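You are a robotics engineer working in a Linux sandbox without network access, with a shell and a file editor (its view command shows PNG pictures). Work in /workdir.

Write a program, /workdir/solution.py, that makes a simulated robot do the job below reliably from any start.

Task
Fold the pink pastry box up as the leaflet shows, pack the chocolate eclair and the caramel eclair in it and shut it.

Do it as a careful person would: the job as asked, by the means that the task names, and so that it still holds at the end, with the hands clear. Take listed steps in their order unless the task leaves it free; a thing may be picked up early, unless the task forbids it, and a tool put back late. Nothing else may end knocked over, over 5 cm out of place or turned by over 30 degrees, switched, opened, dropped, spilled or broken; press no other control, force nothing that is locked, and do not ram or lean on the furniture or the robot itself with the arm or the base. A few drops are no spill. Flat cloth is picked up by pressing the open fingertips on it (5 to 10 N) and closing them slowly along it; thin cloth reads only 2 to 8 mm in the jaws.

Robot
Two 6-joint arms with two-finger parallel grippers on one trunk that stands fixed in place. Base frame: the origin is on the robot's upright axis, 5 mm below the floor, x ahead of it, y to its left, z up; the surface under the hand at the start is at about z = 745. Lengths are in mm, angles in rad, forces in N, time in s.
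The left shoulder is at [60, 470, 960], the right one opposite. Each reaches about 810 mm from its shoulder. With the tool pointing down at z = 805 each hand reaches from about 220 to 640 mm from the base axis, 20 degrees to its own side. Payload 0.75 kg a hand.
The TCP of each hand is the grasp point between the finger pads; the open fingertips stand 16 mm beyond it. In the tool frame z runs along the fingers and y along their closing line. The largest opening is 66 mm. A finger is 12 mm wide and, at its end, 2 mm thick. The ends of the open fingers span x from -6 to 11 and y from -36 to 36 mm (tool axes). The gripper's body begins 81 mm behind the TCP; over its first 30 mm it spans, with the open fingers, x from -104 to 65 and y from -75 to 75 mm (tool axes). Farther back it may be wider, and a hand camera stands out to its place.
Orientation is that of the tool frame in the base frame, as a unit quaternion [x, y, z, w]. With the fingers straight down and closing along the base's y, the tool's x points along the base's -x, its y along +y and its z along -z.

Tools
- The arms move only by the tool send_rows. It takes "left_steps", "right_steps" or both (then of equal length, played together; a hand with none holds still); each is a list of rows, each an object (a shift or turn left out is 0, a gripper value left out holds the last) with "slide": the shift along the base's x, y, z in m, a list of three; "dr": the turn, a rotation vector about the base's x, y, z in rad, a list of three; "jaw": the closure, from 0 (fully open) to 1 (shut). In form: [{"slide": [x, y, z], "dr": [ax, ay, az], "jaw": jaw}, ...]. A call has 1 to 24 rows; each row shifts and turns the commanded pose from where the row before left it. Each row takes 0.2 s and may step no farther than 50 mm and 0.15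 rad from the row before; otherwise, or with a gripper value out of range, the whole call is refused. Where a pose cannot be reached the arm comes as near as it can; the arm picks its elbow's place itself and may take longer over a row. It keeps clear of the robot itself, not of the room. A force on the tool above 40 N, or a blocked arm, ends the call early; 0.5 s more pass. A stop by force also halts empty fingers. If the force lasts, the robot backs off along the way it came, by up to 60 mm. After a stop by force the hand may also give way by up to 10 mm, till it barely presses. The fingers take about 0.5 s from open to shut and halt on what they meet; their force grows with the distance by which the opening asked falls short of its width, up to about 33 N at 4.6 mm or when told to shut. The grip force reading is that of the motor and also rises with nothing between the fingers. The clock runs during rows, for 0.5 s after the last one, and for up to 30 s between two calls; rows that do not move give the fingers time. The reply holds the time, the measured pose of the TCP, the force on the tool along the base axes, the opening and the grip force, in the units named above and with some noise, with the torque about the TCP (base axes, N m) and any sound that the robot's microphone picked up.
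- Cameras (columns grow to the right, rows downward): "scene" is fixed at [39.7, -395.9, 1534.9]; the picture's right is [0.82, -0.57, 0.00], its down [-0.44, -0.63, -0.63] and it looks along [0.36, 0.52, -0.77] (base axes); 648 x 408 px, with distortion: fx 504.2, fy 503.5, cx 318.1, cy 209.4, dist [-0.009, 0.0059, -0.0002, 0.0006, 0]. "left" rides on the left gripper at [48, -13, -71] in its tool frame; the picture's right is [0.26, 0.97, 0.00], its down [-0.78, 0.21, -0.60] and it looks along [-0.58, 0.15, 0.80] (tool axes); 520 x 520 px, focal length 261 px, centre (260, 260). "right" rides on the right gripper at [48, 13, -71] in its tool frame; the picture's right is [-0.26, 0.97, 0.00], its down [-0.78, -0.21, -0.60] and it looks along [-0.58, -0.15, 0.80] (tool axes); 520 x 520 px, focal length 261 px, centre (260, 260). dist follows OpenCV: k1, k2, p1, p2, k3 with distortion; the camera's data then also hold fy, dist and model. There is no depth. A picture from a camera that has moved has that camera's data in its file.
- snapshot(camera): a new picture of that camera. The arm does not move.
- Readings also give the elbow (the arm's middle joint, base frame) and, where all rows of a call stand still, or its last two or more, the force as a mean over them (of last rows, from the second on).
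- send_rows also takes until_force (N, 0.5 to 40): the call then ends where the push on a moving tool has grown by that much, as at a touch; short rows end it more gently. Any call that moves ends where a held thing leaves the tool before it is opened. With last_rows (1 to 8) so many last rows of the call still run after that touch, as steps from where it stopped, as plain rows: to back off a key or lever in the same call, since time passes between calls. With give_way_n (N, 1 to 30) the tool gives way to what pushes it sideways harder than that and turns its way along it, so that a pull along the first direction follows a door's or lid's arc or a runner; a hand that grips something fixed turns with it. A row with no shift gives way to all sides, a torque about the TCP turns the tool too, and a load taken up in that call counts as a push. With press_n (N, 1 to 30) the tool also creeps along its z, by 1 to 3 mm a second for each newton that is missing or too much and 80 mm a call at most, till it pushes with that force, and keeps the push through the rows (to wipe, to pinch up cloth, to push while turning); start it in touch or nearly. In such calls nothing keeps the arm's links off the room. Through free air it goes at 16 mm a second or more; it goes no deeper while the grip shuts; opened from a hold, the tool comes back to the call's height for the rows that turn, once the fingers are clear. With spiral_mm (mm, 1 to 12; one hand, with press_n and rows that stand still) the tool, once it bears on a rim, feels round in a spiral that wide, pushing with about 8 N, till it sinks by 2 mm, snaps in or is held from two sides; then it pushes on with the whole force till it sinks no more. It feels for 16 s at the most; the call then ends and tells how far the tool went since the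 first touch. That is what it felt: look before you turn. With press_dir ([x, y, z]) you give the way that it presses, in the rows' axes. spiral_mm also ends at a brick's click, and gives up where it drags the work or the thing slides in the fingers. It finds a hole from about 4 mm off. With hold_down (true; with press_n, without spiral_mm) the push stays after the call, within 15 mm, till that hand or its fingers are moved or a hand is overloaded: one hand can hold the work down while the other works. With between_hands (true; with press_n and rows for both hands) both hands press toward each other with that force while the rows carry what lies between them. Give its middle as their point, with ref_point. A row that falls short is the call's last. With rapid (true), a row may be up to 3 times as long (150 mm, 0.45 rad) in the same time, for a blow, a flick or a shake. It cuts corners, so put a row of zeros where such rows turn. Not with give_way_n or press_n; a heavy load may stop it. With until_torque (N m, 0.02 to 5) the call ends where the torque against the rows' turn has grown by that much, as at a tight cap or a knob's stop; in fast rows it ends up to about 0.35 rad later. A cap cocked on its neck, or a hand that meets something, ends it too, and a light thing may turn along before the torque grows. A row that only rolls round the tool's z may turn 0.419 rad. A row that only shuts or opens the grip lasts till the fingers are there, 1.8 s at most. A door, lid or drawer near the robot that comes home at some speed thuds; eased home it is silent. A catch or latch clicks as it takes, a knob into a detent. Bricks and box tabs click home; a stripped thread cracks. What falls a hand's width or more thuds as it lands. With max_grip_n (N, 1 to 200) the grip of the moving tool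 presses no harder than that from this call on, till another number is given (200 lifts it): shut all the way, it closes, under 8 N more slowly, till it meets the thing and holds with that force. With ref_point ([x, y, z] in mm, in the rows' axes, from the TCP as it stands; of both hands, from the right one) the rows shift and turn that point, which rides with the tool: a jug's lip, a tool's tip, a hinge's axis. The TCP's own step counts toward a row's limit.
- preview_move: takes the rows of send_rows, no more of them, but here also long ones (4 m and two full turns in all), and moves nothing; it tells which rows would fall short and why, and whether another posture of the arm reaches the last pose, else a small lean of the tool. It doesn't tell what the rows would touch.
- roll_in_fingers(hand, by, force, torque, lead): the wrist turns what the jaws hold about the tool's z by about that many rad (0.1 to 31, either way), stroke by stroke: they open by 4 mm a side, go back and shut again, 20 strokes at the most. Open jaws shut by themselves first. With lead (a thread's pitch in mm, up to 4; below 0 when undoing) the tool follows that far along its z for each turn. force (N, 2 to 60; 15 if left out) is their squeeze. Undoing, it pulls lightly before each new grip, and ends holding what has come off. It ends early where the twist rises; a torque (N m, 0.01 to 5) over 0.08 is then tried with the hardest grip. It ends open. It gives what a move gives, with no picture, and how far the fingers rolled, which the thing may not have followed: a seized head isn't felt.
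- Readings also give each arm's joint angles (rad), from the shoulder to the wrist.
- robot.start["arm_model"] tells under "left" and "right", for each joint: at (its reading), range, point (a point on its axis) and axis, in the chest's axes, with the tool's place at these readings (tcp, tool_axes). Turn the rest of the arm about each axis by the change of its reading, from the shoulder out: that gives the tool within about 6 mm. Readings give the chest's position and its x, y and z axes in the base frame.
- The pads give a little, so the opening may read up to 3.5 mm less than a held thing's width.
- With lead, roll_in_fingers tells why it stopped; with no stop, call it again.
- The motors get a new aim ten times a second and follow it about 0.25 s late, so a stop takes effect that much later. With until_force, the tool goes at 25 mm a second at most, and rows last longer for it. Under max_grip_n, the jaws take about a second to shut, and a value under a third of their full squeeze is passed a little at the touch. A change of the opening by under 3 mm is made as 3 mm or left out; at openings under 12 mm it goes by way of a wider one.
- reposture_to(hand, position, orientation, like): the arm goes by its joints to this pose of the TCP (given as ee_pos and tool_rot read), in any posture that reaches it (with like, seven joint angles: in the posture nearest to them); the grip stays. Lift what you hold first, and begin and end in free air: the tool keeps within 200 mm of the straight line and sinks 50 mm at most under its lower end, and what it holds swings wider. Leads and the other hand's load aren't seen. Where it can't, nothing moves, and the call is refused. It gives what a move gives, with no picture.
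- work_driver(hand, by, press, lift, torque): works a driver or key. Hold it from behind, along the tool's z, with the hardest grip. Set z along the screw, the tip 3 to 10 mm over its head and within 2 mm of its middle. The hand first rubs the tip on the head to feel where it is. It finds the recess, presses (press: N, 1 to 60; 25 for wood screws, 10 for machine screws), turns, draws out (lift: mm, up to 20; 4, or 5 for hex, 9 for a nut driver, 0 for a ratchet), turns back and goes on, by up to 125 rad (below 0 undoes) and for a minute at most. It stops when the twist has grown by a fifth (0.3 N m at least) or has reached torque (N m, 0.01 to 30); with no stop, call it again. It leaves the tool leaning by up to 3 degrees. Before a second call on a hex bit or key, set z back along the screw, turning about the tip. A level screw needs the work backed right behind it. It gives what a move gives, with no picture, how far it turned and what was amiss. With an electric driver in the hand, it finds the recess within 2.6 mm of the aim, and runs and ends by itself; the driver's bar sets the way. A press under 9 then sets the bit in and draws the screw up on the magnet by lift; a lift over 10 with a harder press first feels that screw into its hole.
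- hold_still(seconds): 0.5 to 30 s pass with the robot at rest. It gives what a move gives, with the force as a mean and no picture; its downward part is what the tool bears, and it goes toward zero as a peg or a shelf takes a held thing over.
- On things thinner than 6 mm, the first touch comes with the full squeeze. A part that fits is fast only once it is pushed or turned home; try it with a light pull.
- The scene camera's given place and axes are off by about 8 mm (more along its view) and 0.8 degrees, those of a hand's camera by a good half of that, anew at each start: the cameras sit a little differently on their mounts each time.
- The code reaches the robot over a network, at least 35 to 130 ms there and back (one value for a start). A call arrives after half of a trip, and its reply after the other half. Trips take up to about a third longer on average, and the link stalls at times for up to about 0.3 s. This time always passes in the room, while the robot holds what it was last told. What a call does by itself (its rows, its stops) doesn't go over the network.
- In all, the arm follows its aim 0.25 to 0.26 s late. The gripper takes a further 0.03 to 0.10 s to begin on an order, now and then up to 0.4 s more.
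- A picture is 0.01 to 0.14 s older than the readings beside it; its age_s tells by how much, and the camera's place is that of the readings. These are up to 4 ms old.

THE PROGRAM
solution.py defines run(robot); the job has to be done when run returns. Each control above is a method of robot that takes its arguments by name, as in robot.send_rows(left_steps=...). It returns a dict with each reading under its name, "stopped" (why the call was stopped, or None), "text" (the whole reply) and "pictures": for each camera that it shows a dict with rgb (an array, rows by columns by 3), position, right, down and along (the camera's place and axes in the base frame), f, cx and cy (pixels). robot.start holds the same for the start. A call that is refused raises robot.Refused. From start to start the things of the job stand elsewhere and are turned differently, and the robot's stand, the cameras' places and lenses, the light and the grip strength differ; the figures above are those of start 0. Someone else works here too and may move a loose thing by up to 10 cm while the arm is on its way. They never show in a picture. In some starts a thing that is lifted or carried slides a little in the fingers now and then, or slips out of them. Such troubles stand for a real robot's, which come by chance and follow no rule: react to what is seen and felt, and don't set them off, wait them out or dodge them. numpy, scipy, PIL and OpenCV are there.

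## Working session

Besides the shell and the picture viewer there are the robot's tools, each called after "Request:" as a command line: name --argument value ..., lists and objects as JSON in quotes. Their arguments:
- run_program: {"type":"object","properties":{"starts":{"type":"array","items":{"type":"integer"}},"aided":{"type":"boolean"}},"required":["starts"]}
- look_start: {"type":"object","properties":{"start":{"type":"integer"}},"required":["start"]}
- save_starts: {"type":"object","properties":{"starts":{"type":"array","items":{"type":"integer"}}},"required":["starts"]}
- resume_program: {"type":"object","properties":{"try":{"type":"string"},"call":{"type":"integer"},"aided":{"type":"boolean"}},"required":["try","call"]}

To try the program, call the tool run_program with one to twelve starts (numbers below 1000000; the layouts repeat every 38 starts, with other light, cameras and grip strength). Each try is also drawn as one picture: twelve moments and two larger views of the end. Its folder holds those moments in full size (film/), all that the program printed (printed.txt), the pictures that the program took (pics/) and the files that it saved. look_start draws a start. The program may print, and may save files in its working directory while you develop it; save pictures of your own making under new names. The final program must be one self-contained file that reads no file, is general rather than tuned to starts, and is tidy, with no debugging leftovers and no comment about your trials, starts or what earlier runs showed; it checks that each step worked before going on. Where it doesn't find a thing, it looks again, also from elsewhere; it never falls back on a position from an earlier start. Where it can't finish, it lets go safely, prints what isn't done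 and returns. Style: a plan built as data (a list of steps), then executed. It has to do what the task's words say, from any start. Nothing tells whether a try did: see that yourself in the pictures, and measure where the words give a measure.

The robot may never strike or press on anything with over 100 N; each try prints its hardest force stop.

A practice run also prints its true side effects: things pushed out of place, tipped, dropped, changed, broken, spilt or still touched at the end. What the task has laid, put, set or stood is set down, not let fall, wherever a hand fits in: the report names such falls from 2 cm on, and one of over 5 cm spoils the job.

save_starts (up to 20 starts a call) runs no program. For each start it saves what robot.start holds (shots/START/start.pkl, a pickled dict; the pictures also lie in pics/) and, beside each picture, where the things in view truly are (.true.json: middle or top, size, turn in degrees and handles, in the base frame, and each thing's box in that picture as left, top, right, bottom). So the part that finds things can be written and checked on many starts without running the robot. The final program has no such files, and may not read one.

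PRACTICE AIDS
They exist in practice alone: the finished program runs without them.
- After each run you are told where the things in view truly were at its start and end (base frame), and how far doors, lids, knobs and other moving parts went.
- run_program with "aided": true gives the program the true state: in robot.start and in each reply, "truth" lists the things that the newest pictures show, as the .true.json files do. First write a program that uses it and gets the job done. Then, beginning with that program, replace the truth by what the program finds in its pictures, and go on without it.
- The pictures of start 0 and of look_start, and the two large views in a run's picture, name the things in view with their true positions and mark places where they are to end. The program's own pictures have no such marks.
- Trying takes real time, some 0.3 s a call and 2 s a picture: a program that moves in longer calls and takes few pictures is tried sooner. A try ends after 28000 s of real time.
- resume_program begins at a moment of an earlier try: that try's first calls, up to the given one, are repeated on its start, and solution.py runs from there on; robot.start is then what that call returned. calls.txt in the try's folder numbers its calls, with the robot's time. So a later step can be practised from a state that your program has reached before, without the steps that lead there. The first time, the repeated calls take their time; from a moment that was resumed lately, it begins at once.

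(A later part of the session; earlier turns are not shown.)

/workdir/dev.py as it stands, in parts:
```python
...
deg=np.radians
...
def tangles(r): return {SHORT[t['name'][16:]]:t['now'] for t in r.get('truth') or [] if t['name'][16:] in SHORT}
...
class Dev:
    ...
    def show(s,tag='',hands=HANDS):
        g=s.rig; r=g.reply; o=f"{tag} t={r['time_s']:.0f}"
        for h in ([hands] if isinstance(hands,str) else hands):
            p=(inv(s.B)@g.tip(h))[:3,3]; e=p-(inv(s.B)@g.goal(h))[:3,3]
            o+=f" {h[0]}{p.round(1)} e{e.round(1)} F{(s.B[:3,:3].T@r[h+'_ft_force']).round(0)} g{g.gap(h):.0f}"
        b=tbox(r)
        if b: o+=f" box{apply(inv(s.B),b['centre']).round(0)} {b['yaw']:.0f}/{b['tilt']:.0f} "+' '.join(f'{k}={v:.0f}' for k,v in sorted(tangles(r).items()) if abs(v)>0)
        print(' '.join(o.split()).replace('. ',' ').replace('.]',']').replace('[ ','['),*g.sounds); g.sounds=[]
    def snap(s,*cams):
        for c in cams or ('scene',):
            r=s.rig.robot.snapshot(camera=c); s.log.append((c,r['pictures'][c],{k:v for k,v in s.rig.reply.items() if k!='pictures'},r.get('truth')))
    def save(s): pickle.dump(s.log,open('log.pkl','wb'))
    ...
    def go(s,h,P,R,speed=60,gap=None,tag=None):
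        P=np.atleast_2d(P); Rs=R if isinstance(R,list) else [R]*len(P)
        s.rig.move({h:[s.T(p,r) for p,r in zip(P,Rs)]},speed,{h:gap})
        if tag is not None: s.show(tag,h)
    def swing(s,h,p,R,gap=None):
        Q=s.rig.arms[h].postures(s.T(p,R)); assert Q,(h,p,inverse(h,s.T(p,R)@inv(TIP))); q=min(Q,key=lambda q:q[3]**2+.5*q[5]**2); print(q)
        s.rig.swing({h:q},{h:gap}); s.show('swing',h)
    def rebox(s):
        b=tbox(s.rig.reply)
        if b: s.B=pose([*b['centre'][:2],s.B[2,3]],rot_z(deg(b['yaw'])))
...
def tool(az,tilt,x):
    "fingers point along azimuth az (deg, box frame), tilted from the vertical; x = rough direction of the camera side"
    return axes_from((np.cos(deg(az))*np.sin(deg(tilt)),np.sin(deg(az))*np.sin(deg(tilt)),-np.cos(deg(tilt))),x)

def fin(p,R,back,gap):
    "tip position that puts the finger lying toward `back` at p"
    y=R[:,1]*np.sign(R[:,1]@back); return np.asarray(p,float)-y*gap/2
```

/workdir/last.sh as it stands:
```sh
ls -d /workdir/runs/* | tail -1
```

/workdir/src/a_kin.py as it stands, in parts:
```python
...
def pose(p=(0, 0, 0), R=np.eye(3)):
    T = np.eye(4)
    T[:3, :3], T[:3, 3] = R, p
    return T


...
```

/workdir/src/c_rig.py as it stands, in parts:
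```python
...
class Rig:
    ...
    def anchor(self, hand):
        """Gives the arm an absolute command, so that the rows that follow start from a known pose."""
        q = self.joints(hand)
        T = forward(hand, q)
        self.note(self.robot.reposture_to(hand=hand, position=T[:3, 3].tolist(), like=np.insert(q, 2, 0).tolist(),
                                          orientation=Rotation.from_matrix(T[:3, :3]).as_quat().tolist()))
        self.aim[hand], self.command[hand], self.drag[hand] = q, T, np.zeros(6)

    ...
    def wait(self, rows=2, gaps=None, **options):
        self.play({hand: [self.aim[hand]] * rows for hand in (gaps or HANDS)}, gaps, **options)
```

Request:
run_program --starts '[36,4,7]' --aided true

```text
start 36: the program ran to its end; ended at 74 s after 69 calls; force stops 0; side effects: pastry box is still touched; picture: runs/010_start36/film.png
truly, at the start (base frame, mm): pink pastry box middle [356.0, 6.0, 735.0], turned -98.0 degrees; chocolate eclair middle [464.0, -342.0, 750.0], turned 168.0 degrees; pink pastry box inside top [360.0, 6.0, 736.0], turned -98.0 degrees; caramel eclair middle [477.0, -267.0, 750.0], turned 172.0 degrees; pink pastry box front wall middle [278.0, 16.0, 735.0], turned to 0.0 degrees (shut 90.0, open 0.0); pink pastry box back wall middle [435.0, -4.0, 735.0], turned to -0.0 degrees (shut 90.0, open 0.0); pink pastry box left outer wall middle [371.0, 116.0, 735.0], turned to -0.0 degrees (shut 90.0, open 0.0); pink pastry box left front ear middle [293.0, 118.0, 735.0], turned to -0.0 degrees (shut 90.0, open 0.0); pink pastry box left back ear middle [447.0, 97.0, 735.0], turned to 0.0 degrees (shut 90.0, open 0.0); pink pastry box right outer wall middle [341.0, -104.0, 735.0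], turned to -0.0 degrees (shut 90.0, open 0.0); pink pastry box left wall top middle [375.0, 147.0, 735.0], turned to -0.0 degrees (shut 90.0, open 0.0); pink pastry box right front ear middle [266.0, -85.0, 735.0], turned to -0.0 degrees (shut 90.0, open 0.0); pink pastry box right back ear middle [420.0, -106.0, 735.0], turned to 0.0 degrees (shut 90.0, open 0.0); pink pastry box right wall top middle [337.0, -135.0, 735.0], turned to -0.0 degrees (shut 90.0, open 0.0); pink pastry box left inner wall middle [379.0, 176.0, 735.0], turned to -0.0 degrees (shut 90.0, open 0.0); pink pastry box lid middle [511.0, -15.0, 735.0], turned to -0.0 degrees (shut 90.0, open 0.0)
truly, at the end (base frame, mm): pink pastry box middle [409.0, 10.0, 735.0], turned -109.0 degrees; chocolate eclair middle [464.0, -342.0, 750.0], turned 168.0 degrees; pink pastry box inside top [413.0, 8.0, 736.0], turned -109.0 degrees; caramel eclair middle [477.0, -267.0, 750.0], turned 172.0 degrees; pink pastry box right outer wall middle [373.0, -95.0, 735.0], turned to 0.5 degrees (shut 90.0, open 0.0); pink pastry box right wall top middle [363.0, -125.0, 735.0], turned to -0.0 degrees (shut 90.0, open 0.0); pink pastry box front wall middle [335.0, 35.0, 735.0], turned to 0.4 degrees (shut 90.0, open 0.0); pink pastry box left front ear middle [369.0, 132.0, 735.0], turned to 0.0 degrees (shut 90.0, open 0.0); pink pastry box right back ear middle [449.0, -112.0, 735.0], turned to 0.5 degrees (shut 90.0, open 0.0); pink pastry box right front ear middle [303.0, -62.0, 735.0], turned to 0.0 degrees (shut 90.0, open 0.0); pink pastry box right inner wall middle [353.0, -153.0, 736.0], turned to -0.0 degrees (shut 90.0, open 0.0); pink pastry box left outer wall middle [445.0, 115.0, 735.0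], turned to 0.2 degrees (shut 90.0, open 0.0); pink pastry box back wall middle [484.0, -16.0, 735.0], turned to 0.0 degrees (shut 90.0, open 0.0); pink pastry box left wall top middle [455.0, 144.0, 735.0], turned to -0.0 degrees (shut 90.0, open 0.0); pink pastry box left inner wall middle [465.0, 172.0, 735.0], turned to -0.0 degrees (shut 90.0, open 0.0); pink pastry box right lid wing middle [528.0, -128.0, 735.0], turned to 0.5 degrees (shut 90.0, open 0.0)
truly, parts that move: pink pastry box front wall turns from 90 (shut) to 0 (open) degrees: 0 at the start, 0 to 5.7 on the way, 0.4 at the end; pink pastry box back wall turns from 90 (shut) to 0 (open) degrees: -0 at the start, -0 to -0 on the way, 0 at the end; pink pastry box left outer wall turns from 90 (shut) to 0 (open) degrees: -0 at the start, -0 to 0.2 on the way, 0.2 at the end; pink pastry box left front ear turns from 90 (shut) to 0 (open) degrees: -0 at the start, -0 to -0 on the way, 0 at the end; pink pastry box left back ear turns from 90 (shut) to 0 (open) degrees: 0 at the start, 0 to 0 on the way, 0 at the end; pink pastry box right outer wall turns from 90 (shut) to 0 (open) degrees: -0 at the start, -0 to 0.5 on the way, 0.5 at the end; pink pastry box left wall top turns from 90 (shut) to 0 (open) degrees: -0 at the start, -0 to -0 on the way, -0 at the end; pink pastry box right front ear turns from 90 (shut) to 0 (open) degrees: -0 at the start, -0 to -0 on the way, 0 at the end

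start 4: the program ran to its end; ended at 75 s after 69 calls; force stops 0; side effects: pastry box is still touched; picture: runs/010_start4/film.png
truly, at the start (base frame, mm): pink pastry box middle [327.0, -14.0, 733.0], turned -89.0 degrees; chocolate eclair middle [484.0, -293.0, 748.0], turned -145.0 degrees; pink pastry box inside top [331.0, -14.0, 735.0], turned -89.0 degrees; caramel eclair middle [437.0, -232.0, 748.0], turned -141.0 degrees; white eclair tray middle [460.0, -262.0, 736.0], turned 127.0 degrees; pink pastry box front wall middle [248.0, -15.0, 733.0], turned to 0.0 degrees (shut 90.0, open 0.0); pink pastry box left front ear middle [248.0, 88.0, 733.0], turned to -0.0 degrees (shut 90.0, open 0.0); pink pastry box left outer wall middle [325.0, 97.0, 733.0], turned to -0.0 degrees (shut 90.0, open 0.0); pink pastry box right inner wall middle [329.0, -185.0, 733.0], turned to -0.0 degrees (shut 90.0, open 0.0); pink pastry box back wall middle [406.0, -13.0, 733.0], turned to -0.0 degrees (shut 90.0, open 0.0); pink pastry box left wall top middle [325.0, 128.0, 733.0], turned to -0.0 degrees (shut 90.0, open 0.0); pink pastry box right front ear middle [250.0, -117.0, 733.0], turned to -0.0 degrees (shut 90.0, open 0.0); pink pastry box right wall top middle [328.0, -155.0, 733.0], turned to -0.0 degrees (shut 90.0, open 0.0); pink pastry box right outer wall middle [328.0, -125.0, 733.0], turned to -0.0 degrees (shut 90.0, open 0.0); pink pastry box left back ear middle [403.0, 90.0, 733.0], turned to 0.0 degrees (shut 90.0, open 0.0); pink pastry box left inner wall middle [325.0, 158.0, 733.0], turned to -0.0 degrees (shut 90.0, open 0.0)
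truly, at the end (base frame, mm): pink pastry box middle [361.0, 1.0, 733.0], turned -92.0 degrees; chocolate eclair middle [484.0, -293.0, 748.0], turned -145.0 degrees; pink pastry box inside top [365.0, 1.0, 735.0], turned -92.0 degrees; caramel eclair middle [437.0, -232.0, 748.0], turned -141.0 degrees; pink pastry box right outer wall middle [358.0, -110.0, 733.0], turned to 0.0 degrees (shut 90.0, open 0.0); pink pastry box right wall top middle [357.0, -141.0, 733.0], turned to 0.0 degrees (shut 90.0, open 0.0); pink pastry box right back ear middle [436.0, -103.0, 733.0], turned to 0.0 degrees (shut 90.0, open 0.0); pink pastry box right front ear middle [281.0, -99.0, 733.0], turned to 0.0 degrees (shut 90.0, open 0.0); pink pastry box right inner wall middle [357.0, -171.0, 733.0], turned to 0.0 degrees (shut 90.0, open 0.0); pink pastry box left front ear middle [287.0, 106.0, 733.0], turned to 0.0 degrees (shut 90.0, open 0.0); pink pastry box front wall middle [283.0, 3.0, 733.0], turned to 0.0 degrees (shut 90.0, open 0.0); pink pastry box back wall middle [440.0, -1.0, 733.0], turned to -0.0 degrees (shut 90.0, open 0.0); pink pastry box left outer wall middle [364.0, 112.0, 733.0], turned to -0.0 degrees (shut 90.0, open 0.0); pink pastry box left wall top middle [365.0, 143.0, 733.0], turned to -0.0 degrees (shut 90.0, open 0.0); pink pastry box right lid wing middle [516.0, -95.0, 733.0], turned to 0.0 degrees (shut 90.0, open 0.0); pink pastry box left inner wall middle [366.0, 173.0, 733.0], turned to 0.0 degrees (shut 90.0, open 0.0)
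truly, parts that move: pink pastry box front wall turns from 90 (shut) to 0 (open) degrees: 0 at the start, 0 to 0 on the way, 0 at the end; pink pastry box left front ear turns from 90 (shut) to 0 (open) degrees: -0 at the start, -0 to -0 on the way, 0 at the end; pink pastry box left outer wall turns from 90 (shut) to 0 (open) degrees: -0 at the start, -0 to -0 on the way, -0 at the end; pink pastry box right inner wall turns from 90 (shut) to 0 (open) degrees: -0 at the start, -0 to -0 on the way, 0 at the end; pink pastry box back wall turns from 90 (shut) to 0 (open) degrees: -0 at the start, -0 to -0 on the way, -0 at the end; pink pastry box left wall top turns from 90 (shut) to 0 (open) degrees: -0 at the start, -0 to -0 on the way, -0 at the end; pink pastry box right front ear turns from 90 (shut) to 0 (open) degrees: -0 at the start, -0 to -0 on the way, 0 at the end; pink pastry box right wall top turns from 90 (shut) to 0 (open) degrees: -0 at the start, -0 to -0 on the way, 0 at the end

start 7: the program ran to its end; ended at 74 s after 69 calls; force stops 0; side effects: pastry box is still touched; picture: runs/010_start7/film.png
truly, at the start (base frame, mm): pink pastry box middle [315.0, -3.0, 733.0], turned -94.0 degrees; chocolate eclair middle [449.0, -349.0, 749.0], turned 171.0 degrees; pink pastry box inside top [319.0, -3.0, 735.0], turned -94.0 degrees; caramel eclair middle [458.0, -273.0, 749.0], turned 175.0 degrees; white eclair tray middle [454.0, -311.0, 736.0], turned 83.0 degrees; pink pastry box right inner wall middle [303.0, -174.0, 733.0], turned to -0.0 degrees (shut 90.0, open 0.0); pink pastry box right wall top middle [305.0, -145.0, 733.0], turned to -0.0 degrees (shut 90.0, open 0.0); pink pastry box right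 back ear middle [385.0, -111.0, 733.0], turned to 0.0 degrees (shut 90.0, open 0.0); pink pastry box front wall middle [237.0, 3.0, 733.0], turned to 0.0 degrees (shut 90.0, open 0.0); pink pastry box right outer wall middle [307.0, -114.0, 733.0], turned to -0.0 degrees (shut 90.0, open 0.0); pink pastry box left outer wall middle [324.0, 108.0, 733.0], turned to -0.0 degrees (shut 90.0, open 0.0); pink pastry box right lid wing middle [465.0, -106.0, 733.0], turned to 0.0 degrees (shut 90.0, open 0.0); pink pastry box left front ear middle [246.0, 105.0, 733.0], turned to -0.0 degrees (shut 90.0, open 0.0); pink pastry box back wall middle [394.0, -9.0, 733.0], turned to -0.0 degrees (shut 90.0, open 0.0); pink pastry box right front ear middle [231.0, -99.0, 733.0], turned to -0.0 degrees (shut 90.0, open 0.0); pink pastry box left wall top middle [326.0, 138.0, 733.0], turned to -0.0 degrees (shut 90.0, open 0.0)
truly, at the end (base frame, mm): pink pastry box middle [407.0, -1.0, 733.0], turned -104.0 degrees; chocolate eclair middle [449.0, -349.0, 749.0], turned 171.0 degrees; pink pastry box inside top [411.0, -2.0, 735.0], turned -104.0 degrees; caramel eclair middle [458.0, -273.0, 749.0], turned 175.0 degrees; pink pastry box right outer wall middle [380.0, -109.0, 734.0], turned to 0.6 degrees (shut 90.0, open 0.0); pink pastry box right wall top middle [373.0, -139.0, 734.0], turned to 0.0 degrees (shut 90.0, open 0.0); pink pastry box front wall middle [331.0, 18.0, 734.0], turned to 1.0 degrees (shut 90.0, open 0.0); pink pastry box left front ear middle [357.0, 117.0, 734.0], turned to 0.0 degrees (shut 90.0, open 0.0); pink pastry box right back ear middle [458.0, -119.0, 734.0], turned to 0.6 degrees (shut 90.0, open 0.0); pink pastry box right front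 ear middle [307.0, -82.0, 734.0], turned to 0.1 degrees (shut 90.0, open 0.0); pink pastry box right inner wall middle [366.0, -168.0, 734.0], turned to 0.0 degrees (shut 90.0, open 0.0); pink pastry box left outer wall middle [434.0, 107.0, 734.0], turned to 0.1 degrees (shut 90.0, open 0.0); pink pastry box back wall middle [484.0, -20.0, 733.0], turned to -0.0 degrees (shut 90.0, open 0.0); pink pastry box left wall top middle [442.0, 137.0, 734.0], turned to -0.1 degrees (shut 90.0, open 0.0); pink pastry box left inner wall middle [449.0, 166.0, 734.0], turned to -0.0 degrees (shut 90.0, open 0.0); pink pastry box right lid wing middle [537.0, -128.0, 734.0], turned to 0.6 degrees (shut 90.0, open 0.0)
truly, parts that move: pink pastry box right inner wall turns from 90 (shut) to 0 (open) degrees: -0 at the start, -0 to -0 on the way, 0 at the end; pink pastry box right wall top turns from 90 (shut) to 0 (open) degrees: -0 at the start, -0 to -0 on the way, 0 at the end; pink pastry box right back ear turns from 90 (shut) to 0 (open) degrees: 0 at the start, 0 to 0.6 on the way, 0.6 at the end; pink pastry box front wall turns from 90 (shut) to 0 (open) degrees: 0 at the start, 0 to 5.2 on the way, 1 at the end; pink pastry box right outer wall turns from 90 (shut) to 0 (open) degrees: -0 at the start, -0 to 0.6 on the way, 0.6 at the end; pink pastry box left outer wall turns from 90 (shut) to 0 (open) degrees: -0 at the start, -0 to 0.1 on the way, 0.1 at the end; pink pastry box right lid wing turns from 90 (shut) to 0 (open) degrees: 0 at the start, 0 to 0.6 on the way, 0.6 at the end; pink pastry box left front ear turns from 90 (shut) to 0 (open) degrees: -0 at the start, -0 to -0 on the way, 0 at the end
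```

```bash
cd /workdir && sed -n 3,34p runs/010_start36/out.txt; echo; sed -n 3,22p runs/010_start4/out.txt
```

```text
slid t=13 r[-4.3 71.6 4 ] e[-4.3 -2.2 7 ] F[5 -8 7] g0 box[-10 30 2] -98/0
hold t=17 r[66.7 1.3 3.8] e[-3.3 1.3 8.8] F[8 -5 16] g0 box[-3 2 2] -98/0
[ 1.06  0.5   1.72 -0.17  0.79 -0.48]
swing t=20 l[-55.8 -83.8 67.4] e[-0.8 -0 0.5] F[5 4 -2] g66 box[-3 2 2] -98/0
down t=23 l[-58.2 -82.7 7.6] e[-3.2 -0.9 1.8] F[-6 -6 9] g66 box[0 0 2] -98/0
push3 t=24 l[-53.7 -76.3 7.6] e[1.3 -5.1 1.7] F[-4 -8 7] g66 box[0 0 2] -98/0
z2 t=25 l[-55.8 -72.8 8 ] e[-0.8 -1.6 -0.9] F[2 1 -4] g66 box[-1 1 2] -99/0 F=0
z4 t=26 l[-55.7 -72.8 9.6] e[-0.7 -1.7 -1.3] F[-1 -2 -5] g66 box[-1 1 2] -99/0 F=1
z7 t=26 l[-55.3 -71.1 13.1] e[-0.3 -0.3 -0.8] F[-0 -1 -4] g66 box[-1 1 2] -99/0 F=1
z11 t=27 l[-55.1 -70.6 17.8] e[-0.1 -0.5 -0 ] F[-1 0 -5] g66 box[-1 1 2] -99/0 F=1
z16 t=28 l[-55.1 -69.8 22.2] e[-0.1 -0.9 -0.6] F[-0 -1 -5] g66 box[-1 1 2] -99/0 F=1
down t=30 l[-55.6 -82.6 8 ] e[-0.6 -0.8 2.2] F[-3 -2 9] g66 box[0 0 2] -99/0 F=1
push7 t=32 l[-52.3 -73.7 7.6] e[2.7 -6.5 1.7] F[-6 -10 8] g66 box[0 0 2] -99/0 F=1
z2 t=32 l[-54.8 -70.2 7.9] e[0.2 -3 -0.9] F[4 1 -4] g66 box[1 3 2] -100/0 F=1
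z4 t=33 l[-55 -69.4 8.7] e[0 -2.3 -2.1] F[1 0 -4] g66 box[1 3 2] -100/0 F=2
z7 t=34 l[-54.7 -68.8 13.5] e[0.3 -2 -0.3] F[-0 1 -3] g66 box[1 3 2] -100/0 F=1
z11 t=35 l[-55.2 -67.1 17.6] e[-0.2 -0.9 -0.3] F[-0 0 -4] g66 box[1 3 2] -100/0 F=1
z16 t=36 l[-55.2 -66 22.4] e[-0.2 -1.1 -0.5] F[-0 -0 -4] g66 box[1 3 2] -100/0 F=1
down t=38 l[-54.5 -82.1 8.1] e[0.5 -0.4 2.2] F[1 0 5] g66 box[0 0 2] -100/0 F=1
push12 t=39 l[-51.6 -69.8 7.6] e[3.4 -7.6 1.7] F[-7 -12 10] g66 box[-1 3 2] -102/0 F=1
z2 t=40 l[-55.6 -65.3 8 ] e[-0.6 -3.1 -0.9] F[1 -0 -4] g66 box[-0 6 2] -104/0 F=1
z4 t=41 l[-55.8 -65 8.3] e[-0.8 -2.9 -2.6] F[0 -2 -5] g66 box[-0 6 2] -104/0 F=1
z7 t=42 l[-55.8 -64.9 11.2] e[-0.8 -3.1 -2.6] F[-0 -1 -4] g66 box[-0 6 2] -104/0 F=2
z11 t=43 l[-55 -62.1 17.2] e[0 -1 -0.6] F[-1 1 -3] g66 box[-0 6 2] -104/0 F=1
z16 t=44 l[-54.7 -60.4 22.1] e[0.3 -0.5 -0.7] F[1 0 -3] g66 box[-0 6 2] -104/0 F=1
down t=46 l[-56.1 -83.2 7.7] e[-1.1 -1.5 1.8] F[-3 -3 11] g66 box[0 0 2] -104/0 F=1
push18 t=48 l[-51.9 -65.2 7.1] e[3.1 -8.9 1.3] F[-7 -13 10] g66 box[1 5 2] -106/0 F=2
z2 t=48 l[-55.5 -60.6 7.8] e[-0.5 -4.4 -1 ] F[-1 -3 -2] g66 box[1 9 2] -109/0 F=2
z4 t=49 l[-55.8 -59.9 7.9] e[-0.8 -3.8 -2.9] F[-1 -3 -4] g66 box[1 9 2] -109/0 F=2
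z7 t=50 l[-55.8 -59.8 9.3] e[-0.8 -4 -4.5] F[-2 -2 -5] g66 box[1 9 2] -109/0 F=3
z11 t=51 l[-55.8 -59.9 12.7] e[-0.8 -4.8 -5.1] F[1 -2 -5] g66 box[1 9 2] -109/0 F=6 rbe=0 ro=0 rw=0
z16 t=52 l[-55.3 -55.6 21.9] e[-0.3 -1.7 -1 ] F[0 -1 -3] g66 box[1 9 2] -109/0 F=0 lo=0 rbe=0 ro=0 rw=0

slid t=13 r[-3.9 100.9 3.4] e[-3.9 -2.3 6.4] F[4 -8 6] g0 box[-11 32 1] -91/0
hold t=18 r[66.9 0.7 3.5] e[-3.1 0.7 8.5] F[6 -6 13] g0 box[-3 2 1] -92/0
[ 1.29  0.53  1.72 -0.62  0.86  0.03]
swing t=22 l[-55.7 -85.8 73.5] e[-0.7 0.2 -0.5] F[8 3 -3] g66 box[-3 2 1] -92/0
  CLEAR hands/stand/table [ 55. -12.  24.]
  REPLY left hand out of reach, approached as far as the arm can : row 2 (row 2: the arm would meet the robot's body; short by 4.0 mm and 0.0 rad)
  CLEAR hands/stand/table [ 49. -15.  24.]
  REPLY left hand out of reach, approached as far as the arm can : row 1 (row 1: the arm would meet the robot's body; short by 5.0 mm and 0.0 rad)
down t=23 l[-52.7 -87.2 57.5] e[2.3 -3.1 44.5] F[-1 0 2] g66 box[-0 0 1] -92/0
  CLEAR hands/stand/table [ 49. -13.  24.]
push3 t=25 l[-57.1 -79.6 54.1] e[-2.1 -6 41.1] F[-8 -3 2] g66 box[-0 0 1] -92/0
  CLEAR hands/stand/table [49. -6. 24.]
z2 t=25 l[-57.5 -78.9 55.1] e[-2.5 -5.3 39.2] F[-1 -1 -4] g66 box[-0 0 1] -92/0
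  CLEAR hands/stand/table [49. -6. 24.]
z4 t=26 l[-57.8 -78.7 56.9] e[-2.8 -5.2 38.9] F[-0 -1 -4] g66 box[-0 0 1] -92/0
  CLEAR hands/stand/table [49. -5. 24.]
z7 t=27 l[-57.6 -78.9 59.8] e[-2.6 -5.7 38.8] F[-1 -0 -4] g66 box[-0 0 1] -92/0
  CLEAR hands/stand/table [49. -5. 24.]
z11 t=28 l[-56.5 -77.4 64.5] e[-1.5 -4.9 39.5] F[-1 0 -4] g66 box[-0 0 1] -92/0
  CLEAR hands/stand/table [52. -1. 24.]
```

```bash
cd /workdir && cat > solution.py <<'E'
import sys; sys.path.insert(0,'/workdir')
from dev import *
def run(robot):
    d=Dev(robot); g=d.rig
    for h in HANDS: g.anchor(h)
    Rl=tool(90,12,(-1,0,0)); Rr=tool(180,35,(0,-1,0)); G=66
    d.swing('right',(0,40,40),Rr,0)
    d.go('right',(0,40,-8),Rr)
    dy=390-d.B[0,3]
    d.go('right',(0,40+dy,-8),Rr,tag='slid'); d.go('right',(0,40+dy,20),Rr)
    d.B=d.B@pose((0,dy,0)); d.rebox()
    d.go('right',(-25,90,20),Rr); d.go('right',(-25,90,-12),Rr,tag='hold')
    f=lambda *p:fin(p,Rl,(0,-1,0),G)
    d.swing('left',f(-30,-116,60),Rl,G)
    d.snap('left')
    for depth in(7,12,18,25):
        d.rebox()
        d.go('left',f(-30,-114,10),Rl)
        d.go('left',f(-30,-114,0),Rl,30,tag='down')
        d.go('left',f(-30,-106.5+depth,1),Rl,20,tag=f'push{depth}')
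        for z in(8,16,22): d.go('left',f(-30,-106.5+depth+z*z/110,z),Rl,30,tag=f'z{z}')
        if tangles(g.reply).get('F',0)>5: break
    d.snap('left','scene')
    for a in(45,60,75,90,75,60,45,60,75,90,105,120,105,90,75,60,45):
        r=40
        d.go('left',f(-30,-51.5-r*np.cos(deg(a)),r*np.sin(deg(a))),Rl,30,tag=f'a{a}')
    g.wait(20); d.show(); d.snap('left','scene')
    d.save()
E
for s in 36; do python3 fake.py $s; done
```

```text
  CLEAR hands/stand/table [ -5. 140.  70.] before swing t=4 r[
last: t=58 l[-30 -47.5 35.2] e[-0 -0 0.1] F[0 1 0] g66 r[-25.2 89.7 -12.4] e[-0.2 -0.3 -0.4] F[-0 0 0] g0
```

```bash
cd /workdir && sed -i "s/    d.swing('right',(0,40,40),Rr,0)/    d.swing('left',(-160,-60,200),Rl,G); d.swing('right',(0,40,40),Rr,0)/" solution.py && python3 fake.py 36
```

```text
last: t=60 l[-30 -47.5 35.2] e[-0 -0 0.1] F[0 1 0] g66 r[-25.2 89.7 -12.4] e[-0.2 -0.3 -0.4] F[-0 0 0] g0
```

Request:
run_program --starts '[36]' --aided true

```text
start 36: the program ran to its end; ended at 66 s after 57 calls; force stops 0; side effects: pastry box is still touched; pastry box back is still touched; picture: runs/011_start36/film.png
truly, at the start (base frame, mm): pink pastry box middle [356.0, 6.0, 735.0], turned -98.0 degrees; chocolate eclair middle [464.0, -342.0, 750.0], turned 168.0 degrees; pink pastry box inside top [360.0, 6.0, 736.0], turned -98.0 degrees; caramel eclair middle [477.0, -267.0, 750.0], turned 172.0 degrees; pink pastry box front wall middle [278.0, 16.0, 735.0], turned to 0.0 degrees (shut 90.0, open 0.0); pink pastry box back wall middle [435.0, -4.0, 735.0], turned to -0.0 degrees (shut 90.0, open 0.0); pink pastry box left outer wall middle [371.0, 116.0, 735.0], turned to -0.0 degrees (shut 90.0, open 0.0);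 pink pastry box left front ear middle [293.0, 118.0, 735.0], turned to -0.0 degrees (shut 90.0, open 0.0); pink pastry box left back ear middle [447.0, 97.0, 735.0], turned to 0.0 degrees (shut 90.0, open 0.0); pink pastry box right outer wall middle [341.0, -104.0, 735.0], turned to -0.0 degrees (shut 90.0, open 0.0); pink pastry box left wall top middle [375.0, 147.0, 735.0], turned to -0.0 degrees (shut 90.0, open 0.0); pink pastry box right front ear middle [266.0, -85.0, 735.0], turned to -0.0 degrees (shut 90.0, open 0.0); pink pastry box right back ear middle [420.0, -106.0, 735.0], turned to 0.0 degrees (shut 90.0, open 0.0); pink pastry box right wall top middle [337.0, -135.0, 735.0], turned to -0.0 degrees (shut 90.0, open 0.0); pink pastry box left inner wall middle [379.0, 176.0, 735.0], turned to -0.0 degrees (shut 90.0, open 0.0); pink pastry box lid middle [511.0, -15.0, 735.0], turned to -0.0 degrees (shut 90.0, open 0.0)
truly, at the end (base frame, mm): pink pastry box middle [434.0, 1.0, 735.0], turned -98.0 degrees; chocolate eclair middle [464.0, -342.0, 750.0], turned 168.0 degrees; pink pastry box inside top [438.0, 1.0, 736.0], turned -98.0 degrees; caramel eclair middle [477.0, -267.0, 750.0], turned 172.0 degrees; pink pastry box back wall middle [513.0, -9.0, 735.0], turned to 0.1 degrees (shut 90.0, open 0.0); pink pastry box front wall middle [356.0, 12.0, 735.0], turned to 0.4 degrees (shut 90.0, open 0.0); pink pastry box left front ear middle [371.0, 113.0, 735.0], turned to 0.0 degrees (shut 90.0, open 0.0); pink pastry box left back ear middle [525.0, 92.0, 735.0], turned to 0.1 degrees (shut 90.0, open 0.0); pink pastry box lid middle [589.0, -20.0, 735.0], turned to 0.3 degrees (shut 90.0, open 0.0); pink pastry box left outer wall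 middle [449.0, 111.0, 735.0], turned to 0.3 degrees (shut 90.0, open 0.0); pink pastry box right back ear middle [497.0, -111.0, 735.0], turned to 0.0 degrees (shut 90.0, open 0.0); pink pastry box left lid wing middle [602.0, 71.0, 735.0], turned to 0.0 degrees (shut 90.0, open 0.0); pink pastry box left wall top middle [453.0, 142.0, 735.0], turned to -0.0 degrees (shut 90.0, open 0.0); pink pastry box right front ear middle [343.0, -89.0, 735.0], turned to -0.0 degrees (shut 90.0, open 0.0); pink pastry box right outer wall middle [419.0, -109.0, 735.0], turned to 0.4 degrees (shut 90.0, open 0.0); pink pastry box right lid wing middle [577.0, -111.0, 735.0], turned to 0.0 degrees (shut 90.0, open 0.0)
truly, parts that move: pink pastry box front wall turns from 90 (shut) to 0 (open) degrees: 0 at the start, 0 to 5.8 on the way, 0.4 at the end; pink pastry box back wall turns from 90 (shut) to 0 (open) degrees: -0 at the start, -0 to 11.6 on the way, 0.1 at the end; pink pastry box left outer wall turns from 90 (shut) to 0 (open) degrees: -0 at the start, -0 to 2.3 on the way, 0.3 at the end; pink pastry box left front ear turns from 90 (shut) to 0 (open) degrees: -0 at the start, -0 to -0 on the way, 0 at the end; pink pastry box left back ear turns from 90 (shut) to 0 (open) degrees: 0 at the start, 0 to 0.1 on the way, 0.1 at the end; pink pastry box right outer wall turns from 90 (shut) to 0 (open) degrees: -0 at the start, -0 to 2 on the way, 0.4 at the end; pink pastry box left wall top turns from 90 (shut) to 0 (open) degrees: -0 at the start, -0 to -0 on the way, -0 at the end; pink pastry box right front ear turns from 90 (shut) to 0 (open) degrees: -0 at the start, -0 to -0 on the way, -0 at the end
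```

```bash
cd /workdir && cat $(./last.sh)/out.txt
```

```text
[ 0.92  0.06  1.89 -0.11  1.04 -0.69]
swing t=5 l[-158.6 -60.6 200.6] e[1.4 -0.6 0.6] F[5 4 0] g66 box[0 -0 2] -98/0
[0.84 0.74 1.53 0.73 0.49 0.3 ]
swing t=8 r[1.6 40.4 41 ] e[1.6 0.4 1 ] F[5 -3 2] g0 box[0 -0 2] -98/0
slid t=11 r[-7.3 69.9 3.9] e[-7.3 -3.8 11.9] F[7 -9 12] g0 box[-10 28 2] -98/0
hold t=15 r[-28.7 93.3 3.4] e[-3.7 3.3 15.4] F[9 -6 12] g0 box[-3 3 2] -98/0
[ 1.1   0.56  1.61 -0.17  0.85 -0.46]
swing t=17 l[-31.3 -84.7 66.3] e[-1.3 -1 -0.5] F[-6 -3 1] g66 box[-4 2 2] -98/0
down t=19 l[-31.4 -81.8 7.8] e[-1.4 -0.1 1 ] F[-2 -3 7] g66 box[0 0 2] -98/0
push7 t=21 l[-28.3 -72.5 7.6] e[1.7 -5.3 -0.3] F[-5 -9 4] g66 box[1 1 2] -98/0
z8 t=22 l[-29.4 -71.3 13.2] e[0.6 -4.6 -1.7] F[0 -2 -4] g66 box[-0 2 3] -99/2 B=2 lid=0
z16 t=23 l[-29.7 -70 18.7] e[0.3 -5.1 -4.2] F[-0 -4 -4] g66 box[-0 3 5] -99/4 B=4 F=1 lid=0
z22 t=24 l[-28.7 -69.1 25 ] e[1.3 -6.3 -3.9] F[0 -5 -5] g66 box[-1 4 7] -98/6 B=6 F=1 lid=0
down t=26 l[-31.7 -82.6 7.7] e[-1.7 -0.9 0.8] F[-3 -2 7] g66 box[1 0 2] -98/0 F=1 lid=0
push12 t=27 l[-26.9 -71 7.1] e[3.1 -8.8 -0.8] F[-6 -11 5] g66 box[3 2 2] -98/0 B=0 F=1 lid=0
z8 t=28 l[-25.9 -69.9 12 ] e[4.1 -8.2 -2.8] F[2 -3 -4] g66 box[3 3 3] -98/2 B=2 F=1 lid=0
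z16 t=29 l[-26.9 -69.2 19.6] e[3.1 -9.3 -3.3] F[1 -6 -4] g66 box[2 4 6] -98/4 B=4 F=1 lid=0
z22 t=30 l[-27.2 -68.6 23.5] e[2.8 -10.8 -5.4] F[1 -7 -5] g66 box[2 4 7] -98/6 B=6 F=1 lid=0
down t=32 l[-31.9 -83.1 8 ] e[-1.9 -1.4 1.1] F[-3 -2 6] g66 box[0 0 2] -98/0 F=1 lid=0
push18 t=34 l[-25 -69.5 7.1] e[5 -13.2 -0.7] F[-7 -14 6] g66 box[2 4 2] -97/0 B=0 F=1 lid=0
z8 t=35 l[-25.9 -68.5 8.6] e[4.1 -12.8 -6.3] F[0 -7 -4] g66 box[2 5 2] -97/1 B=1 F=1 lid=0
z16 t=36 l[-26.6 -67.1 16.3] e[3.4 -13.2 -6.5] F[-0 -8 -4] g66 box[2 6 5] -98/3 B=3 F=1 lid=0
z22 t=37 l[-26.9 -65.9 21.6] e[3.1 -14.1 -7.2] F[0 -9 -4] g66 box[2 7 7] -98/5 B=5 F=1 lid=0
down t=39 l[-31.9 -83.6 7.7] e[-1.9 -1.9 0.8] F[-5 -4 9] g66 box[0 0 2] -98/0 F=1 lid=0
push25 t=42 l[-23.9 -63.9 7.3] e[6.1 -14.7 -0.6] F[-6 -14 4] g66 box[4 11 2] -96/0 B=0 F=1 lbe=0
z8 t=42 l[-27.3 -59.9 9.4] e[2.7 -11.3 -5.5] F[-1 -7 -4] g66 box[2 13 3] -97/1 B=1 F=1 lbe=0 lo=0 ro=0
z16 t=44 l[-27.9 -58.1 16.1] e[2.1 -11.2 -6.7] F[-0 -7 -4] g66 box[2 15 5] -97/3 B=3 F=1 lbe=0 lid=0 lo=0 ro=0
z22 t=44 l[-27.3 -56.2 23.1] e[2.7 -11.4 -5.7] F[1 -6 -4] g66 box[2 16 7] -97/6 B=6 F=1 lbe=0 lid=0 lo=0 ro=0
a45 t=46 l[-27.2 -55.4 31.2] e[2.8 -7.9 -3.9] F[5 2 -4] g66 box[2 17 9] -97/8 B=8 F=2 lbe=0 lid=0 lo=0 ro=0
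a60 t=46 l[-25.5 -53.7 36.2] e[4.5 -14.5 -5.3] F[-5 -14 1] g66 box[2 19 11] -97/10 B=10 F=4 lbe=0 lid=0 lo=0 ro=0
a75 t=48 l[-21.6 -48 41.2] e[8.4 -18.5 -4.3] F[-7 -17 2] g66 box[5 24 12] -96/11 B=11 F=5 lbe=0 lid=0 lo=2 ro=1
a90 t=48 l[-20.7 -38.2 42.6] e[9.3 -19 -4.3] F[-6 -17 2] g66 box[5 33 12] -95/12 B=12 F=6 lbe=0 lid=0 lo=2 ro=2
a75 t=50 l[-26.8 -37.7 42 ] e[3.2 -8.2 -3.5] F[8 2 -4] g66 box[2 33 12] -97/11 B=11 F=6 lbe=0 lid=0 lo=2 ro=2
a60 t=50 l[-31.3 -41.1 40.2] e[-1.3 -1.9 -1.3] F[4 3 -2] g66 box[2 31 2] -98/0 B=0 F=0 lbe=0 lid=0 lo=0 ro=0
a45 t=52 l[-31.3 -49.2 34.3] e[-1.3 -1.7 -0.9] F[6 6 -3] g66 box[2 31 2] -98/0 B=0 F=0 lbe=0 lid=0 lo=0 ro=0
a60 t=52 l[-30.5 -41.3 41.3] e[-0.5 -2.1 -0.2] F[-5 -5 1] g66 box[2 31 2] -98/0 B=0 F=0 lbe=0 lid=0 lo=0 ro=0
a75 t=54 l[-30.1 -31.8 45.4] e[-0.1 -2.2 -0.1] F[-5 -6 1] g66 box[2 31 2] -98/0 B=0 F=0 lbe=0 lid=0 lo=0 ro=0
a90 t=54 l[-30.6 -20.7 46.6] e[-0.6 -1.5 -0.2] F[-5 -6 1] g66 box[2 31 2] -98/0 B=0 F=0 lbe=0 lid=0 lo=0 ro=0
a105 t=55 l[-30.4 -10.9 46.1] e[-0.4 -2 0.6] F[-5 -6 1] g66 box[2 31 2] -98/0 B=0 F=0 lbe=0 lid=0 lo=0 ro=0
a120 t=56 l[-30.5 -0.4 42.1] e[-0.5 -1.2 0.6] F[-6 -6 1] g66 box[2 31 2] -98/0 B=0 F=0 lbe=0 lid=0 lo=0 ro=0
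a105 t=57 l[-31.9 -10.3 44.7] e[-1.9 -1.5 -0.8] F[7 6 -3] g66 box[2 31 2] -98/0 B=0 F=0 lbe=0 lid=0 lo=0 ro=0
a90 t=58 l[-31 -20.5 46.1] e[-1 -1.3 -0.8] F[6 5 -3] g66 box[2 31 2] -98/0 B=0 F=0 lbe=0 lid=0 lo=0 ro=0
a75 t=59 l[-31.2 -30.1 44.9] e[-1.2 -0.6 -0.6] F[7 6 -3] g66 box[2 31 2] -98/0 B=0 F=0 lbe=0 lid=0 lo=0 ro=0
a60 t=60 l[-31.6 -40.9 40.4] e[-1.6 -1.7 -1.1] F[6 7 -3] g66 box[2 31 2] -98/0 B=0 F=0 lbe=0 lid=0 lo=0 ro=0
a45 t=61 l[-31.5 -48.9 34.3] e[-1.5 -1.4 -0.9] F[7 5 -3] g66 box[2 31 2] -98/0 B=0 F=0 lbe=0 lid=0 lo=0 ro=0
t=66 l[-31.5 -49.2 33.9] e[-1.5 -1.7 -1.3] F[6 5 -2] g66 r[-25.6 86.7 3.9] e[-1.1 14.8 15.9] F[1 2 7] g0 box[2 31 2] -98/0 B=0 F=0 lbe=0 lid=0 lo=0 ro=0
```

```bash
cd /workdir && sed -i "s/d.go('right',(-25,90,20),Rr); d.go('right',(-25,90,-12),Rr,tag='hold')/Rr=tool(190,48,(0,-1,0)); d.go('right',(-10,20,20),Rr); d.go('right',(-10,20,-12),Rr,tag='hold')/" solution.py && python3 fake.py 36
```

```text
  CLEAR hands/stand/table [157. 170. -10.] before hold t=12 r[
  CLEAR hands/stand/table [ 49.  40. -10.] before swing t=14 l
  CLEAR hands/stand/table [ 33.  36. -10.] before   CLEAR hand
  CLEAR hands/stand/table [ 33.  37. -10.] before down t=17 l[
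  CLEAR hands/stand/table [ 22.  40. -10.] before push7 t=18 l
  CLEAR hands/stand/table [ 20.  51. -10.] before z8 t=19 l[-3
  CLEAR hands/stand/table [ 22.  52. -10.] before z16 t=20 l[-
  CLEAR hands/stand/table [ 25.  54. -10.] before z22 t=21 l[-
  CLEAR hands/stand/table [ 27.  37. -10.] before   CLEAR hand
  CLEAR hands/stand/table [ 33.  37. -10.] before down t=22 l[
  CLEAR hands/stand/table [ 18.  40. -10.] before push12 t=24 
  CLEAR hands/stand/table [ 18.  56. -10.] before z8 t=25 l[-3
last: t=60 l[-30 -47.5 35.2] e[-0 -0 0.1] F[0 1 0] g66 r[-10.3 19.7 -12.4] e[-0.3 -0.3 -0.4] F[-0 0 0] g0
```

```bash
cd /workdir && sed -i "s/tool(190,48/tool(190,38/" solution.py && python3 fake.py 36
```

```text
  CLEAR hands/stand/table [ 5. 40. 11.] before push25 t=37 
  CLEAR hands/stand/table [ 4. 69. 11.] before z8 t=38 l[-3
  CLEAR hands/stand/table [ 5. 75. 11.] before a60 t=42 l[-
  CLEAR hands/stand/table [-4. 84. 11.] before a75 t=43 l[-
  CLEAR hands/stand/table [-8. 93. 11.] before a90 t=44 l[-
  CLEAR hands/stand/table [-8. 88. 11.] before a75 t=44 l[-
  CLEAR hands/stand/table [ 1. 79. 11.] before a60 t=45 l[-
  CLEAR hands/stand/table [ 5. 75. 11.] before a60 t=47 l[-
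  CLEAR hands/stand/table [-4. 84. 11.] before a75 t=48 l[-
  CLEAR hands/stand/table [-8. 93. 11.] before a90 t=49 l[-
  CLEAR hands/stand/table [ -8. 104.  11.] before a105 t=50 l[
  CLEAR hands/stand/table [ -9. 114.  11.] before a120 t=51 l[
last: t=60 l[-30 -47.5 35.2] e[-0 -0 0.1] F[0 1 0] g66 r[-10.3 19.7 -12.4] e[-0.3 -0.3 -0.4] F[-0 0 0] g0
```

```bash
cd /workdir && sed -i "s/(-10,20,/(5,25,/g; s/f(-30,-106.5+depth/f(-50+depth*.3,-106.5+depth/; s/f(-30,/f(-50,/" solution.py && python3 fake.py 36
```

```text
last: t=60 l[-50 -47.5 35.2] e[-0 -0 0.1] F[0 1 0] g66 r[4.7 24.7 -12.4] e[-0.3 -0.3 -0.4] F[-0 0 0] g0
```

Request:
run_program --starts '[36]' --aided true

```text
start 36: the program ran to its end; ended at 58 s after 51 calls; force stops 0; side effects: pastry box is still touched; picture: runs/012_start36/film.png
truly, at the start (base frame, mm): pink pastry box middle [356.0, 6.0, 735.0], turned -98.0 degrees; chocolate eclair middle [464.0, -342.0, 750.0], turned 168.0 degrees; pink pastry box inside top [360.0, 6.0, 736.0], turned -98.0 degrees; caramel eclair middle [477.0, -267.0, 750.0], turned 172.0 degrees; pink pastry box front wall middle [278.0, 16.0, 735.0], turned to 0.0 degrees (shut 90.0, open 0.0); pink pastry box back wall middle [435.0, -4.0, 735.0], turned to -0.0 degrees (shut 90.0, open 0.0); pink pastry box left outer wall middle [371.0, 116.0, 735.0], turned to -0.0 degrees (shut 90.0, open 0.0); pink pastry box left front ear middle [293.0, 118.0, 735.0], turned to -0.0 degrees (shut 90.0, open 0.0); pink pastry box left back ear middle [447.0, 97.0, 735.0], turned to 0.0 degrees (shut 90.0, open 0.0); pink pastry box right outer wall middle [341.0, -104.0, 735.0], turned to -0.0 degrees (shut 90.0, open 0.0); pink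 pastry box left wall top middle [375.0, 147.0, 735.0], turned to -0.0 degrees (shut 90.0, open 0.0); pink pastry box right front ear middle [266.0, -85.0, 735.0], turned to -0.0 degrees (shut 90.0, open 0.0); pink pastry box right back ear middle [420.0, -106.0, 735.0], turned to 0.0 degrees (shut 90.0, open 0.0); pink pastry box right wall top middle [337.0, -135.0, 735.0], turned to -0.0 degrees (shut 90.0, open 0.0); pink pastry box left inner wall middle [379.0, 176.0, 735.0], turned to -0.0 degrees (shut 90.0, open 0.0); pink pastry box lid middle [511.0, -15.0, 735.0], turned to -0.0 degrees (shut 90.0, open 0.0)
truly, at the end (base frame, mm): pink pastry box middle [410.0, 9.0, 735.0], turned -100.0 degrees; chocolate eclair middle [464.0, -342.0, 750.0], turned 168.0 degrees; pink pastry box inside top [414.0, 9.0, 736.0], turned -100.0 degrees; caramel eclair middle [477.0, -267.0, 750.0], turned 172.0 degrees; pink pastry box back wall middle [488.0, -5.0, 735.0], turned to 0.0 degrees (shut 90.0, open 0.0); pink pastry box front wall middle [333.0, 23.0, 735.0], turned to 0.0 degrees (shut 90.0, open 0.0); pink pastry box left front ear middle [352.0, 124.0, 735.0], turned to 0.0 degrees (shut 90.0, open 0.0); pink pastry box right outer wall middle [390.0, -100.0, 735.0], turned to 0.1 degrees (shut 90.0, open 0.0); pink pastry box left outer wall middle [430.0, 118.0, 735.0], turned to 0.1 degrees (shut 90.0, open 0.0); pink pastry box right back ear middle [468.0, -105.0, 735.0], turned to 0.1 degrees (shut 90.0, open 0.0); pink pastry box left wall top middle [436.0, 149.0, 735.0], turned to 0.0 degrees (shut 90.0, open 0.0); pink pastry box right wall top middle [384.0, -130.0, 735.0], turned to -0.0 degrees (shut 90.0, open 0.0); pink pastry box left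 back ear middle [505.0, 96.0, 735.0], turned to 0.0 degrees (shut 90.0, open 0.0); pink pastry box right front ear middle [315.0, -77.0, 735.0], turned to 0.0 degrees (shut 90.0, open 0.0); pink pastry box lid middle [564.0, -19.0, 735.0], turned to -0.0 degrees (shut 90.0, open 0.0); pink pastry box left inner wall middle [441.0, 178.0, 735.0], turned to -0.0 degrees (shut 90.0, open 0.0)
truly, parts that move: pink pastry box front wall turns from 90 (shut) to 0 (open) degrees: 0 at the start, 0 to 10.5 on the way, 0 at the end; pink pastry box back wall turns from 90 (shut) to 0 (open) degrees: -0 at the start, -0 to 0.2 on the way, 0 at the end; pink pastry box left outer wall turns from 90 (shut) to 0 (open) degrees: -0 at the start, -0 to 0.1 on the way, 0.1 at the end; pink pastry box left front ear turns from 90 (shut) to 0 (open) degrees: -0 at the start, -0 to -0 on the way, 0 at the end; pink pastry box left back ear turns from 90 (shut) to 0 (open) degrees: 0 at the start, 0 to 0 on the way, 0 at the end; pink pastry box right outer wall turns from 90 (shut) to 0 (open) degrees: -0 at the start, -0 to 0.1 on the way, 0.1 at the end; pink pastry box left wall top turns from 90 (shut) to 0 (open) degrees: -0 at the start, -0 to -0 on the way, 0 at the end; pink pastry box right front ear turns from 90 (shut) to 0 (open) degrees: -0 at the start, -0 to -0 on the way, 0 at the end
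```

```bash
cd /workdir && cat $(./last.sh)/out.txt | tail -n +5
```

```text
slid t=11 r[-6.8 70.2 4 ] e[-6.8 -3.6 12 ] F[5 -8 10] g0 box[-9 28 2] -98/0
hold t=14 r[-0.4 28.1 3.8] e[-5.4 3.1 15.8] F[7 -5 15] g0 box[-6 3 2] -98/0
[ 1.07  0.52  1.69 -0.17  0.81 -0.48]
swing t=16 l[-51.5 -84.6 67.2] e[-1.5 -0.9 0.4] F[-5 -3 2] g66 box[-7 4 2] -98/0
down t=19 l[-51.5 -82.8 7.8] e[-1.5 -1.1 0.9] F[-3 -2 8] g66 box[0 0 2] -98/0
push7 t=20 l[-46.9 -73.2 7.6] e[1 -6 -0.2] F[-9 -11 7] g66 box[0 0 2] -98/0
z8 t=21 l[-46.9 -70.5 11.4] e[1 -3.9 -3.4] F[4 1 -5] g66 box[1 2 2] -99/0 F=4
z16 t=22 l[-46.7 -65.5 23.4] e[1.2 -0.6 0.6] F[-1 -1 -3] g66 box[1 3 2] -99/0 F=0
z22 t=23 l[-47.6 -63.3 28.7] e[0.3 -0.5 -0.1] F[-1 -0 -3] g66 box[1 3 2] -99/0 F=0
down t=25 l[-51.8 -82.9 7.8] e[-1.8 -1.2 1 ] F[-6 -4 6] g66 box[0 0 2] -99/0 F=0
push12 t=27 l[-45.2 -70.2 7.3] e[1.2 -8 -0.6] F[-9 -12 8] g66 box[1 4 2] -99/0 F=0
z8 t=28 l[-46.1 -68.5 9.6] e[0.3 -6.8 -5.2] F[-1 -5 -5] g66 box[1 5 2] -99/0 F=2
z16 t=28 l[-46.6 -64.2 19.4] e[-0.2 -4.3 -3.5] F[0 -0 -4] g66 box[1 6 2] -99/0 B=0 F=0 lo=0 ro=0
z22 t=30 l[-46.7 -59.3 27.2] e[-0.3 -1.5 -1.7] F[-0 -1 -4] g66 box[1 6 2] -99/0 B=0 F=0 lo=0 ro=0
down t=31 l[-50.9 -82.1 7.8] e[-0.9 -0.4 0.9] F[-3 -2 10] g66 box[0 0 2] -99/0 B=0 F=0 lo=0 ro=0
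push18 t=33 l[-42.7 -68.2 7.1] e[1.9 -12 -0.7] F[-8 -16 10] g66 box[1 5 2] -99/0 F=0 rbe=0
z8 t=34 l[-43.5 -66 7.8] e[1.1 -10.4 -7.1] F[-3 -7 -6] g66 box[2 7 2] -99/0 F=0 rbe=0
z16 t=35 l[-44.7 -63.7 14.2] e[-0.1 -9.8 -8.7] F[-1 -5 -5] g66 box[2 8 2] -100/0 F=6 rbe=0 ro=0
z22 t=36 l[-44.5 -62.8 18.5] e[0.1 -11 -10.3] F[-1 -7 -6] g66 box[2 9 2] -100/0 B=0 F=10 rbe=0 ro=0
a45 t=38 l[-51.4 -50.5 31.9] e[-1.4 -3 -3.3] F[2 0 -3] g66 box[2 9 2] -100/0 lo=0 rbe=0 ro=0
a60 t=38 l[-49.8 -40.3 40.8] e[0.2 -1.1 -0.7] F[-5 -3 1] g66 box[2 9 2] -100/0 lo=0 rbe=0 ro=0
a75 t=39 l[-48.9 -30.3 46.4] e[1.1 -0.7 0.9] F[-5 -6 2] g66 box[2 9 2] -100/0 lo=0 rbe=0 ro=0
a90 t=40 l[-50.1 -20.2 46.3] e[-0.1 -1 -0.5] F[-5 -5 0] g66 box[2 9 2] -100/0 lo=0 rbe=0 ro=0
a75 t=41 l[-50.2 -29.6 45 ] e[-0.2 -0 -0.5] F[5 6 -3] g66 box[2 9 2] -100/0 lo=0 rbe=0 ro=0
a60 t=42 l[-49.9 -39.1 41.2] e[0.1 0.1 -0.3] F[5 6 -2] g66 box[2 9 2] -100/0 lo=0 rbe=0 ro=0
a45 t=43 l[-49.4 -47.6 34.6] e[0.6 -0.1 -0.6] F[5 5 -3] g66 box[2 9 2] -100/0 lo=0 rbe=0 ro=0
a60 t=44 l[-49.1 -39.7 41.1] e[0.9 -0.5 -0.4] F[-4 -5 2] g66 box[2 9 2] -100/0 lo=0 rbe=0 ro=0
a75 t=45 l[-49.2 -30.1 44.7] e[0.8 -0.6 -0.7] F[-4 -4 0] g66 box[2 9 2] -100/0 lo=0 rbe=0 ro=0
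a90 t=46 l[-49.6 -19.6 46.6] e[0.4 -0.4 -0.3] F[-4 -5 1] g66 box[2 9 2] -100/0 lo=0 rbe=0 ro=0
a105 t=47 l[-49.5 -9.5 45.1] e[0.5 -0.7 -0.4] F[-6 -5 1] g66 box[2 9 2] -100/0 lo=0 rbe=0 ro=0
a120 t=48 l[-49.4 -0.3 41.6] e[0.6 -1.1 0.1] F[-4 -6 0] g66 box[2 9 2] -100/0 lo=0 rbe=0 ro=0
a105 t=49 l[-50.6 -7.9 44.3] e[-0.6 1 -1.2] F[5 6 -3] g66 box[2 9 2] -100/0 lo=0 rbe=0 ro=0
a90 t=50 l[-50 -19.6 45.7] e[-0 -0.4 -1.1] F[5 6 -3] g66 box[2 9 2] -100/0 lo=0 rbe=0 ro=0
a75 t=51 l[-50.2 -29 44.3] e[-0.2 0.5 -1.2] F[5 5 -3] g66 box[2 9 2] -100/0 lo=0 rbe=0 ro=0
a60 t=52 l[-50 -39.1 40.7] e[-0 0.1 -0.9] F[5 6 -3] g66 box[2 9 2] -100/0 lo=0 rbe=0 ro=0
a45 t=53 l[-50 -46.9 34.8] e[-0 0.6 -0.4] F[5 5 -2] g66 box[2 9 2] -100/0 lo=0 rbe=0 ro=0
t=58 l[-50 -47 34.7] e[-0 0.5 -0.5] F[5 4 -2] g66 r[6.6 24.5 4 ] e[-3.1 12.8 16 ] F[3 1 10] g0 box[2 9 2] -100/0 lo=0 rbe=0 ro=0
```

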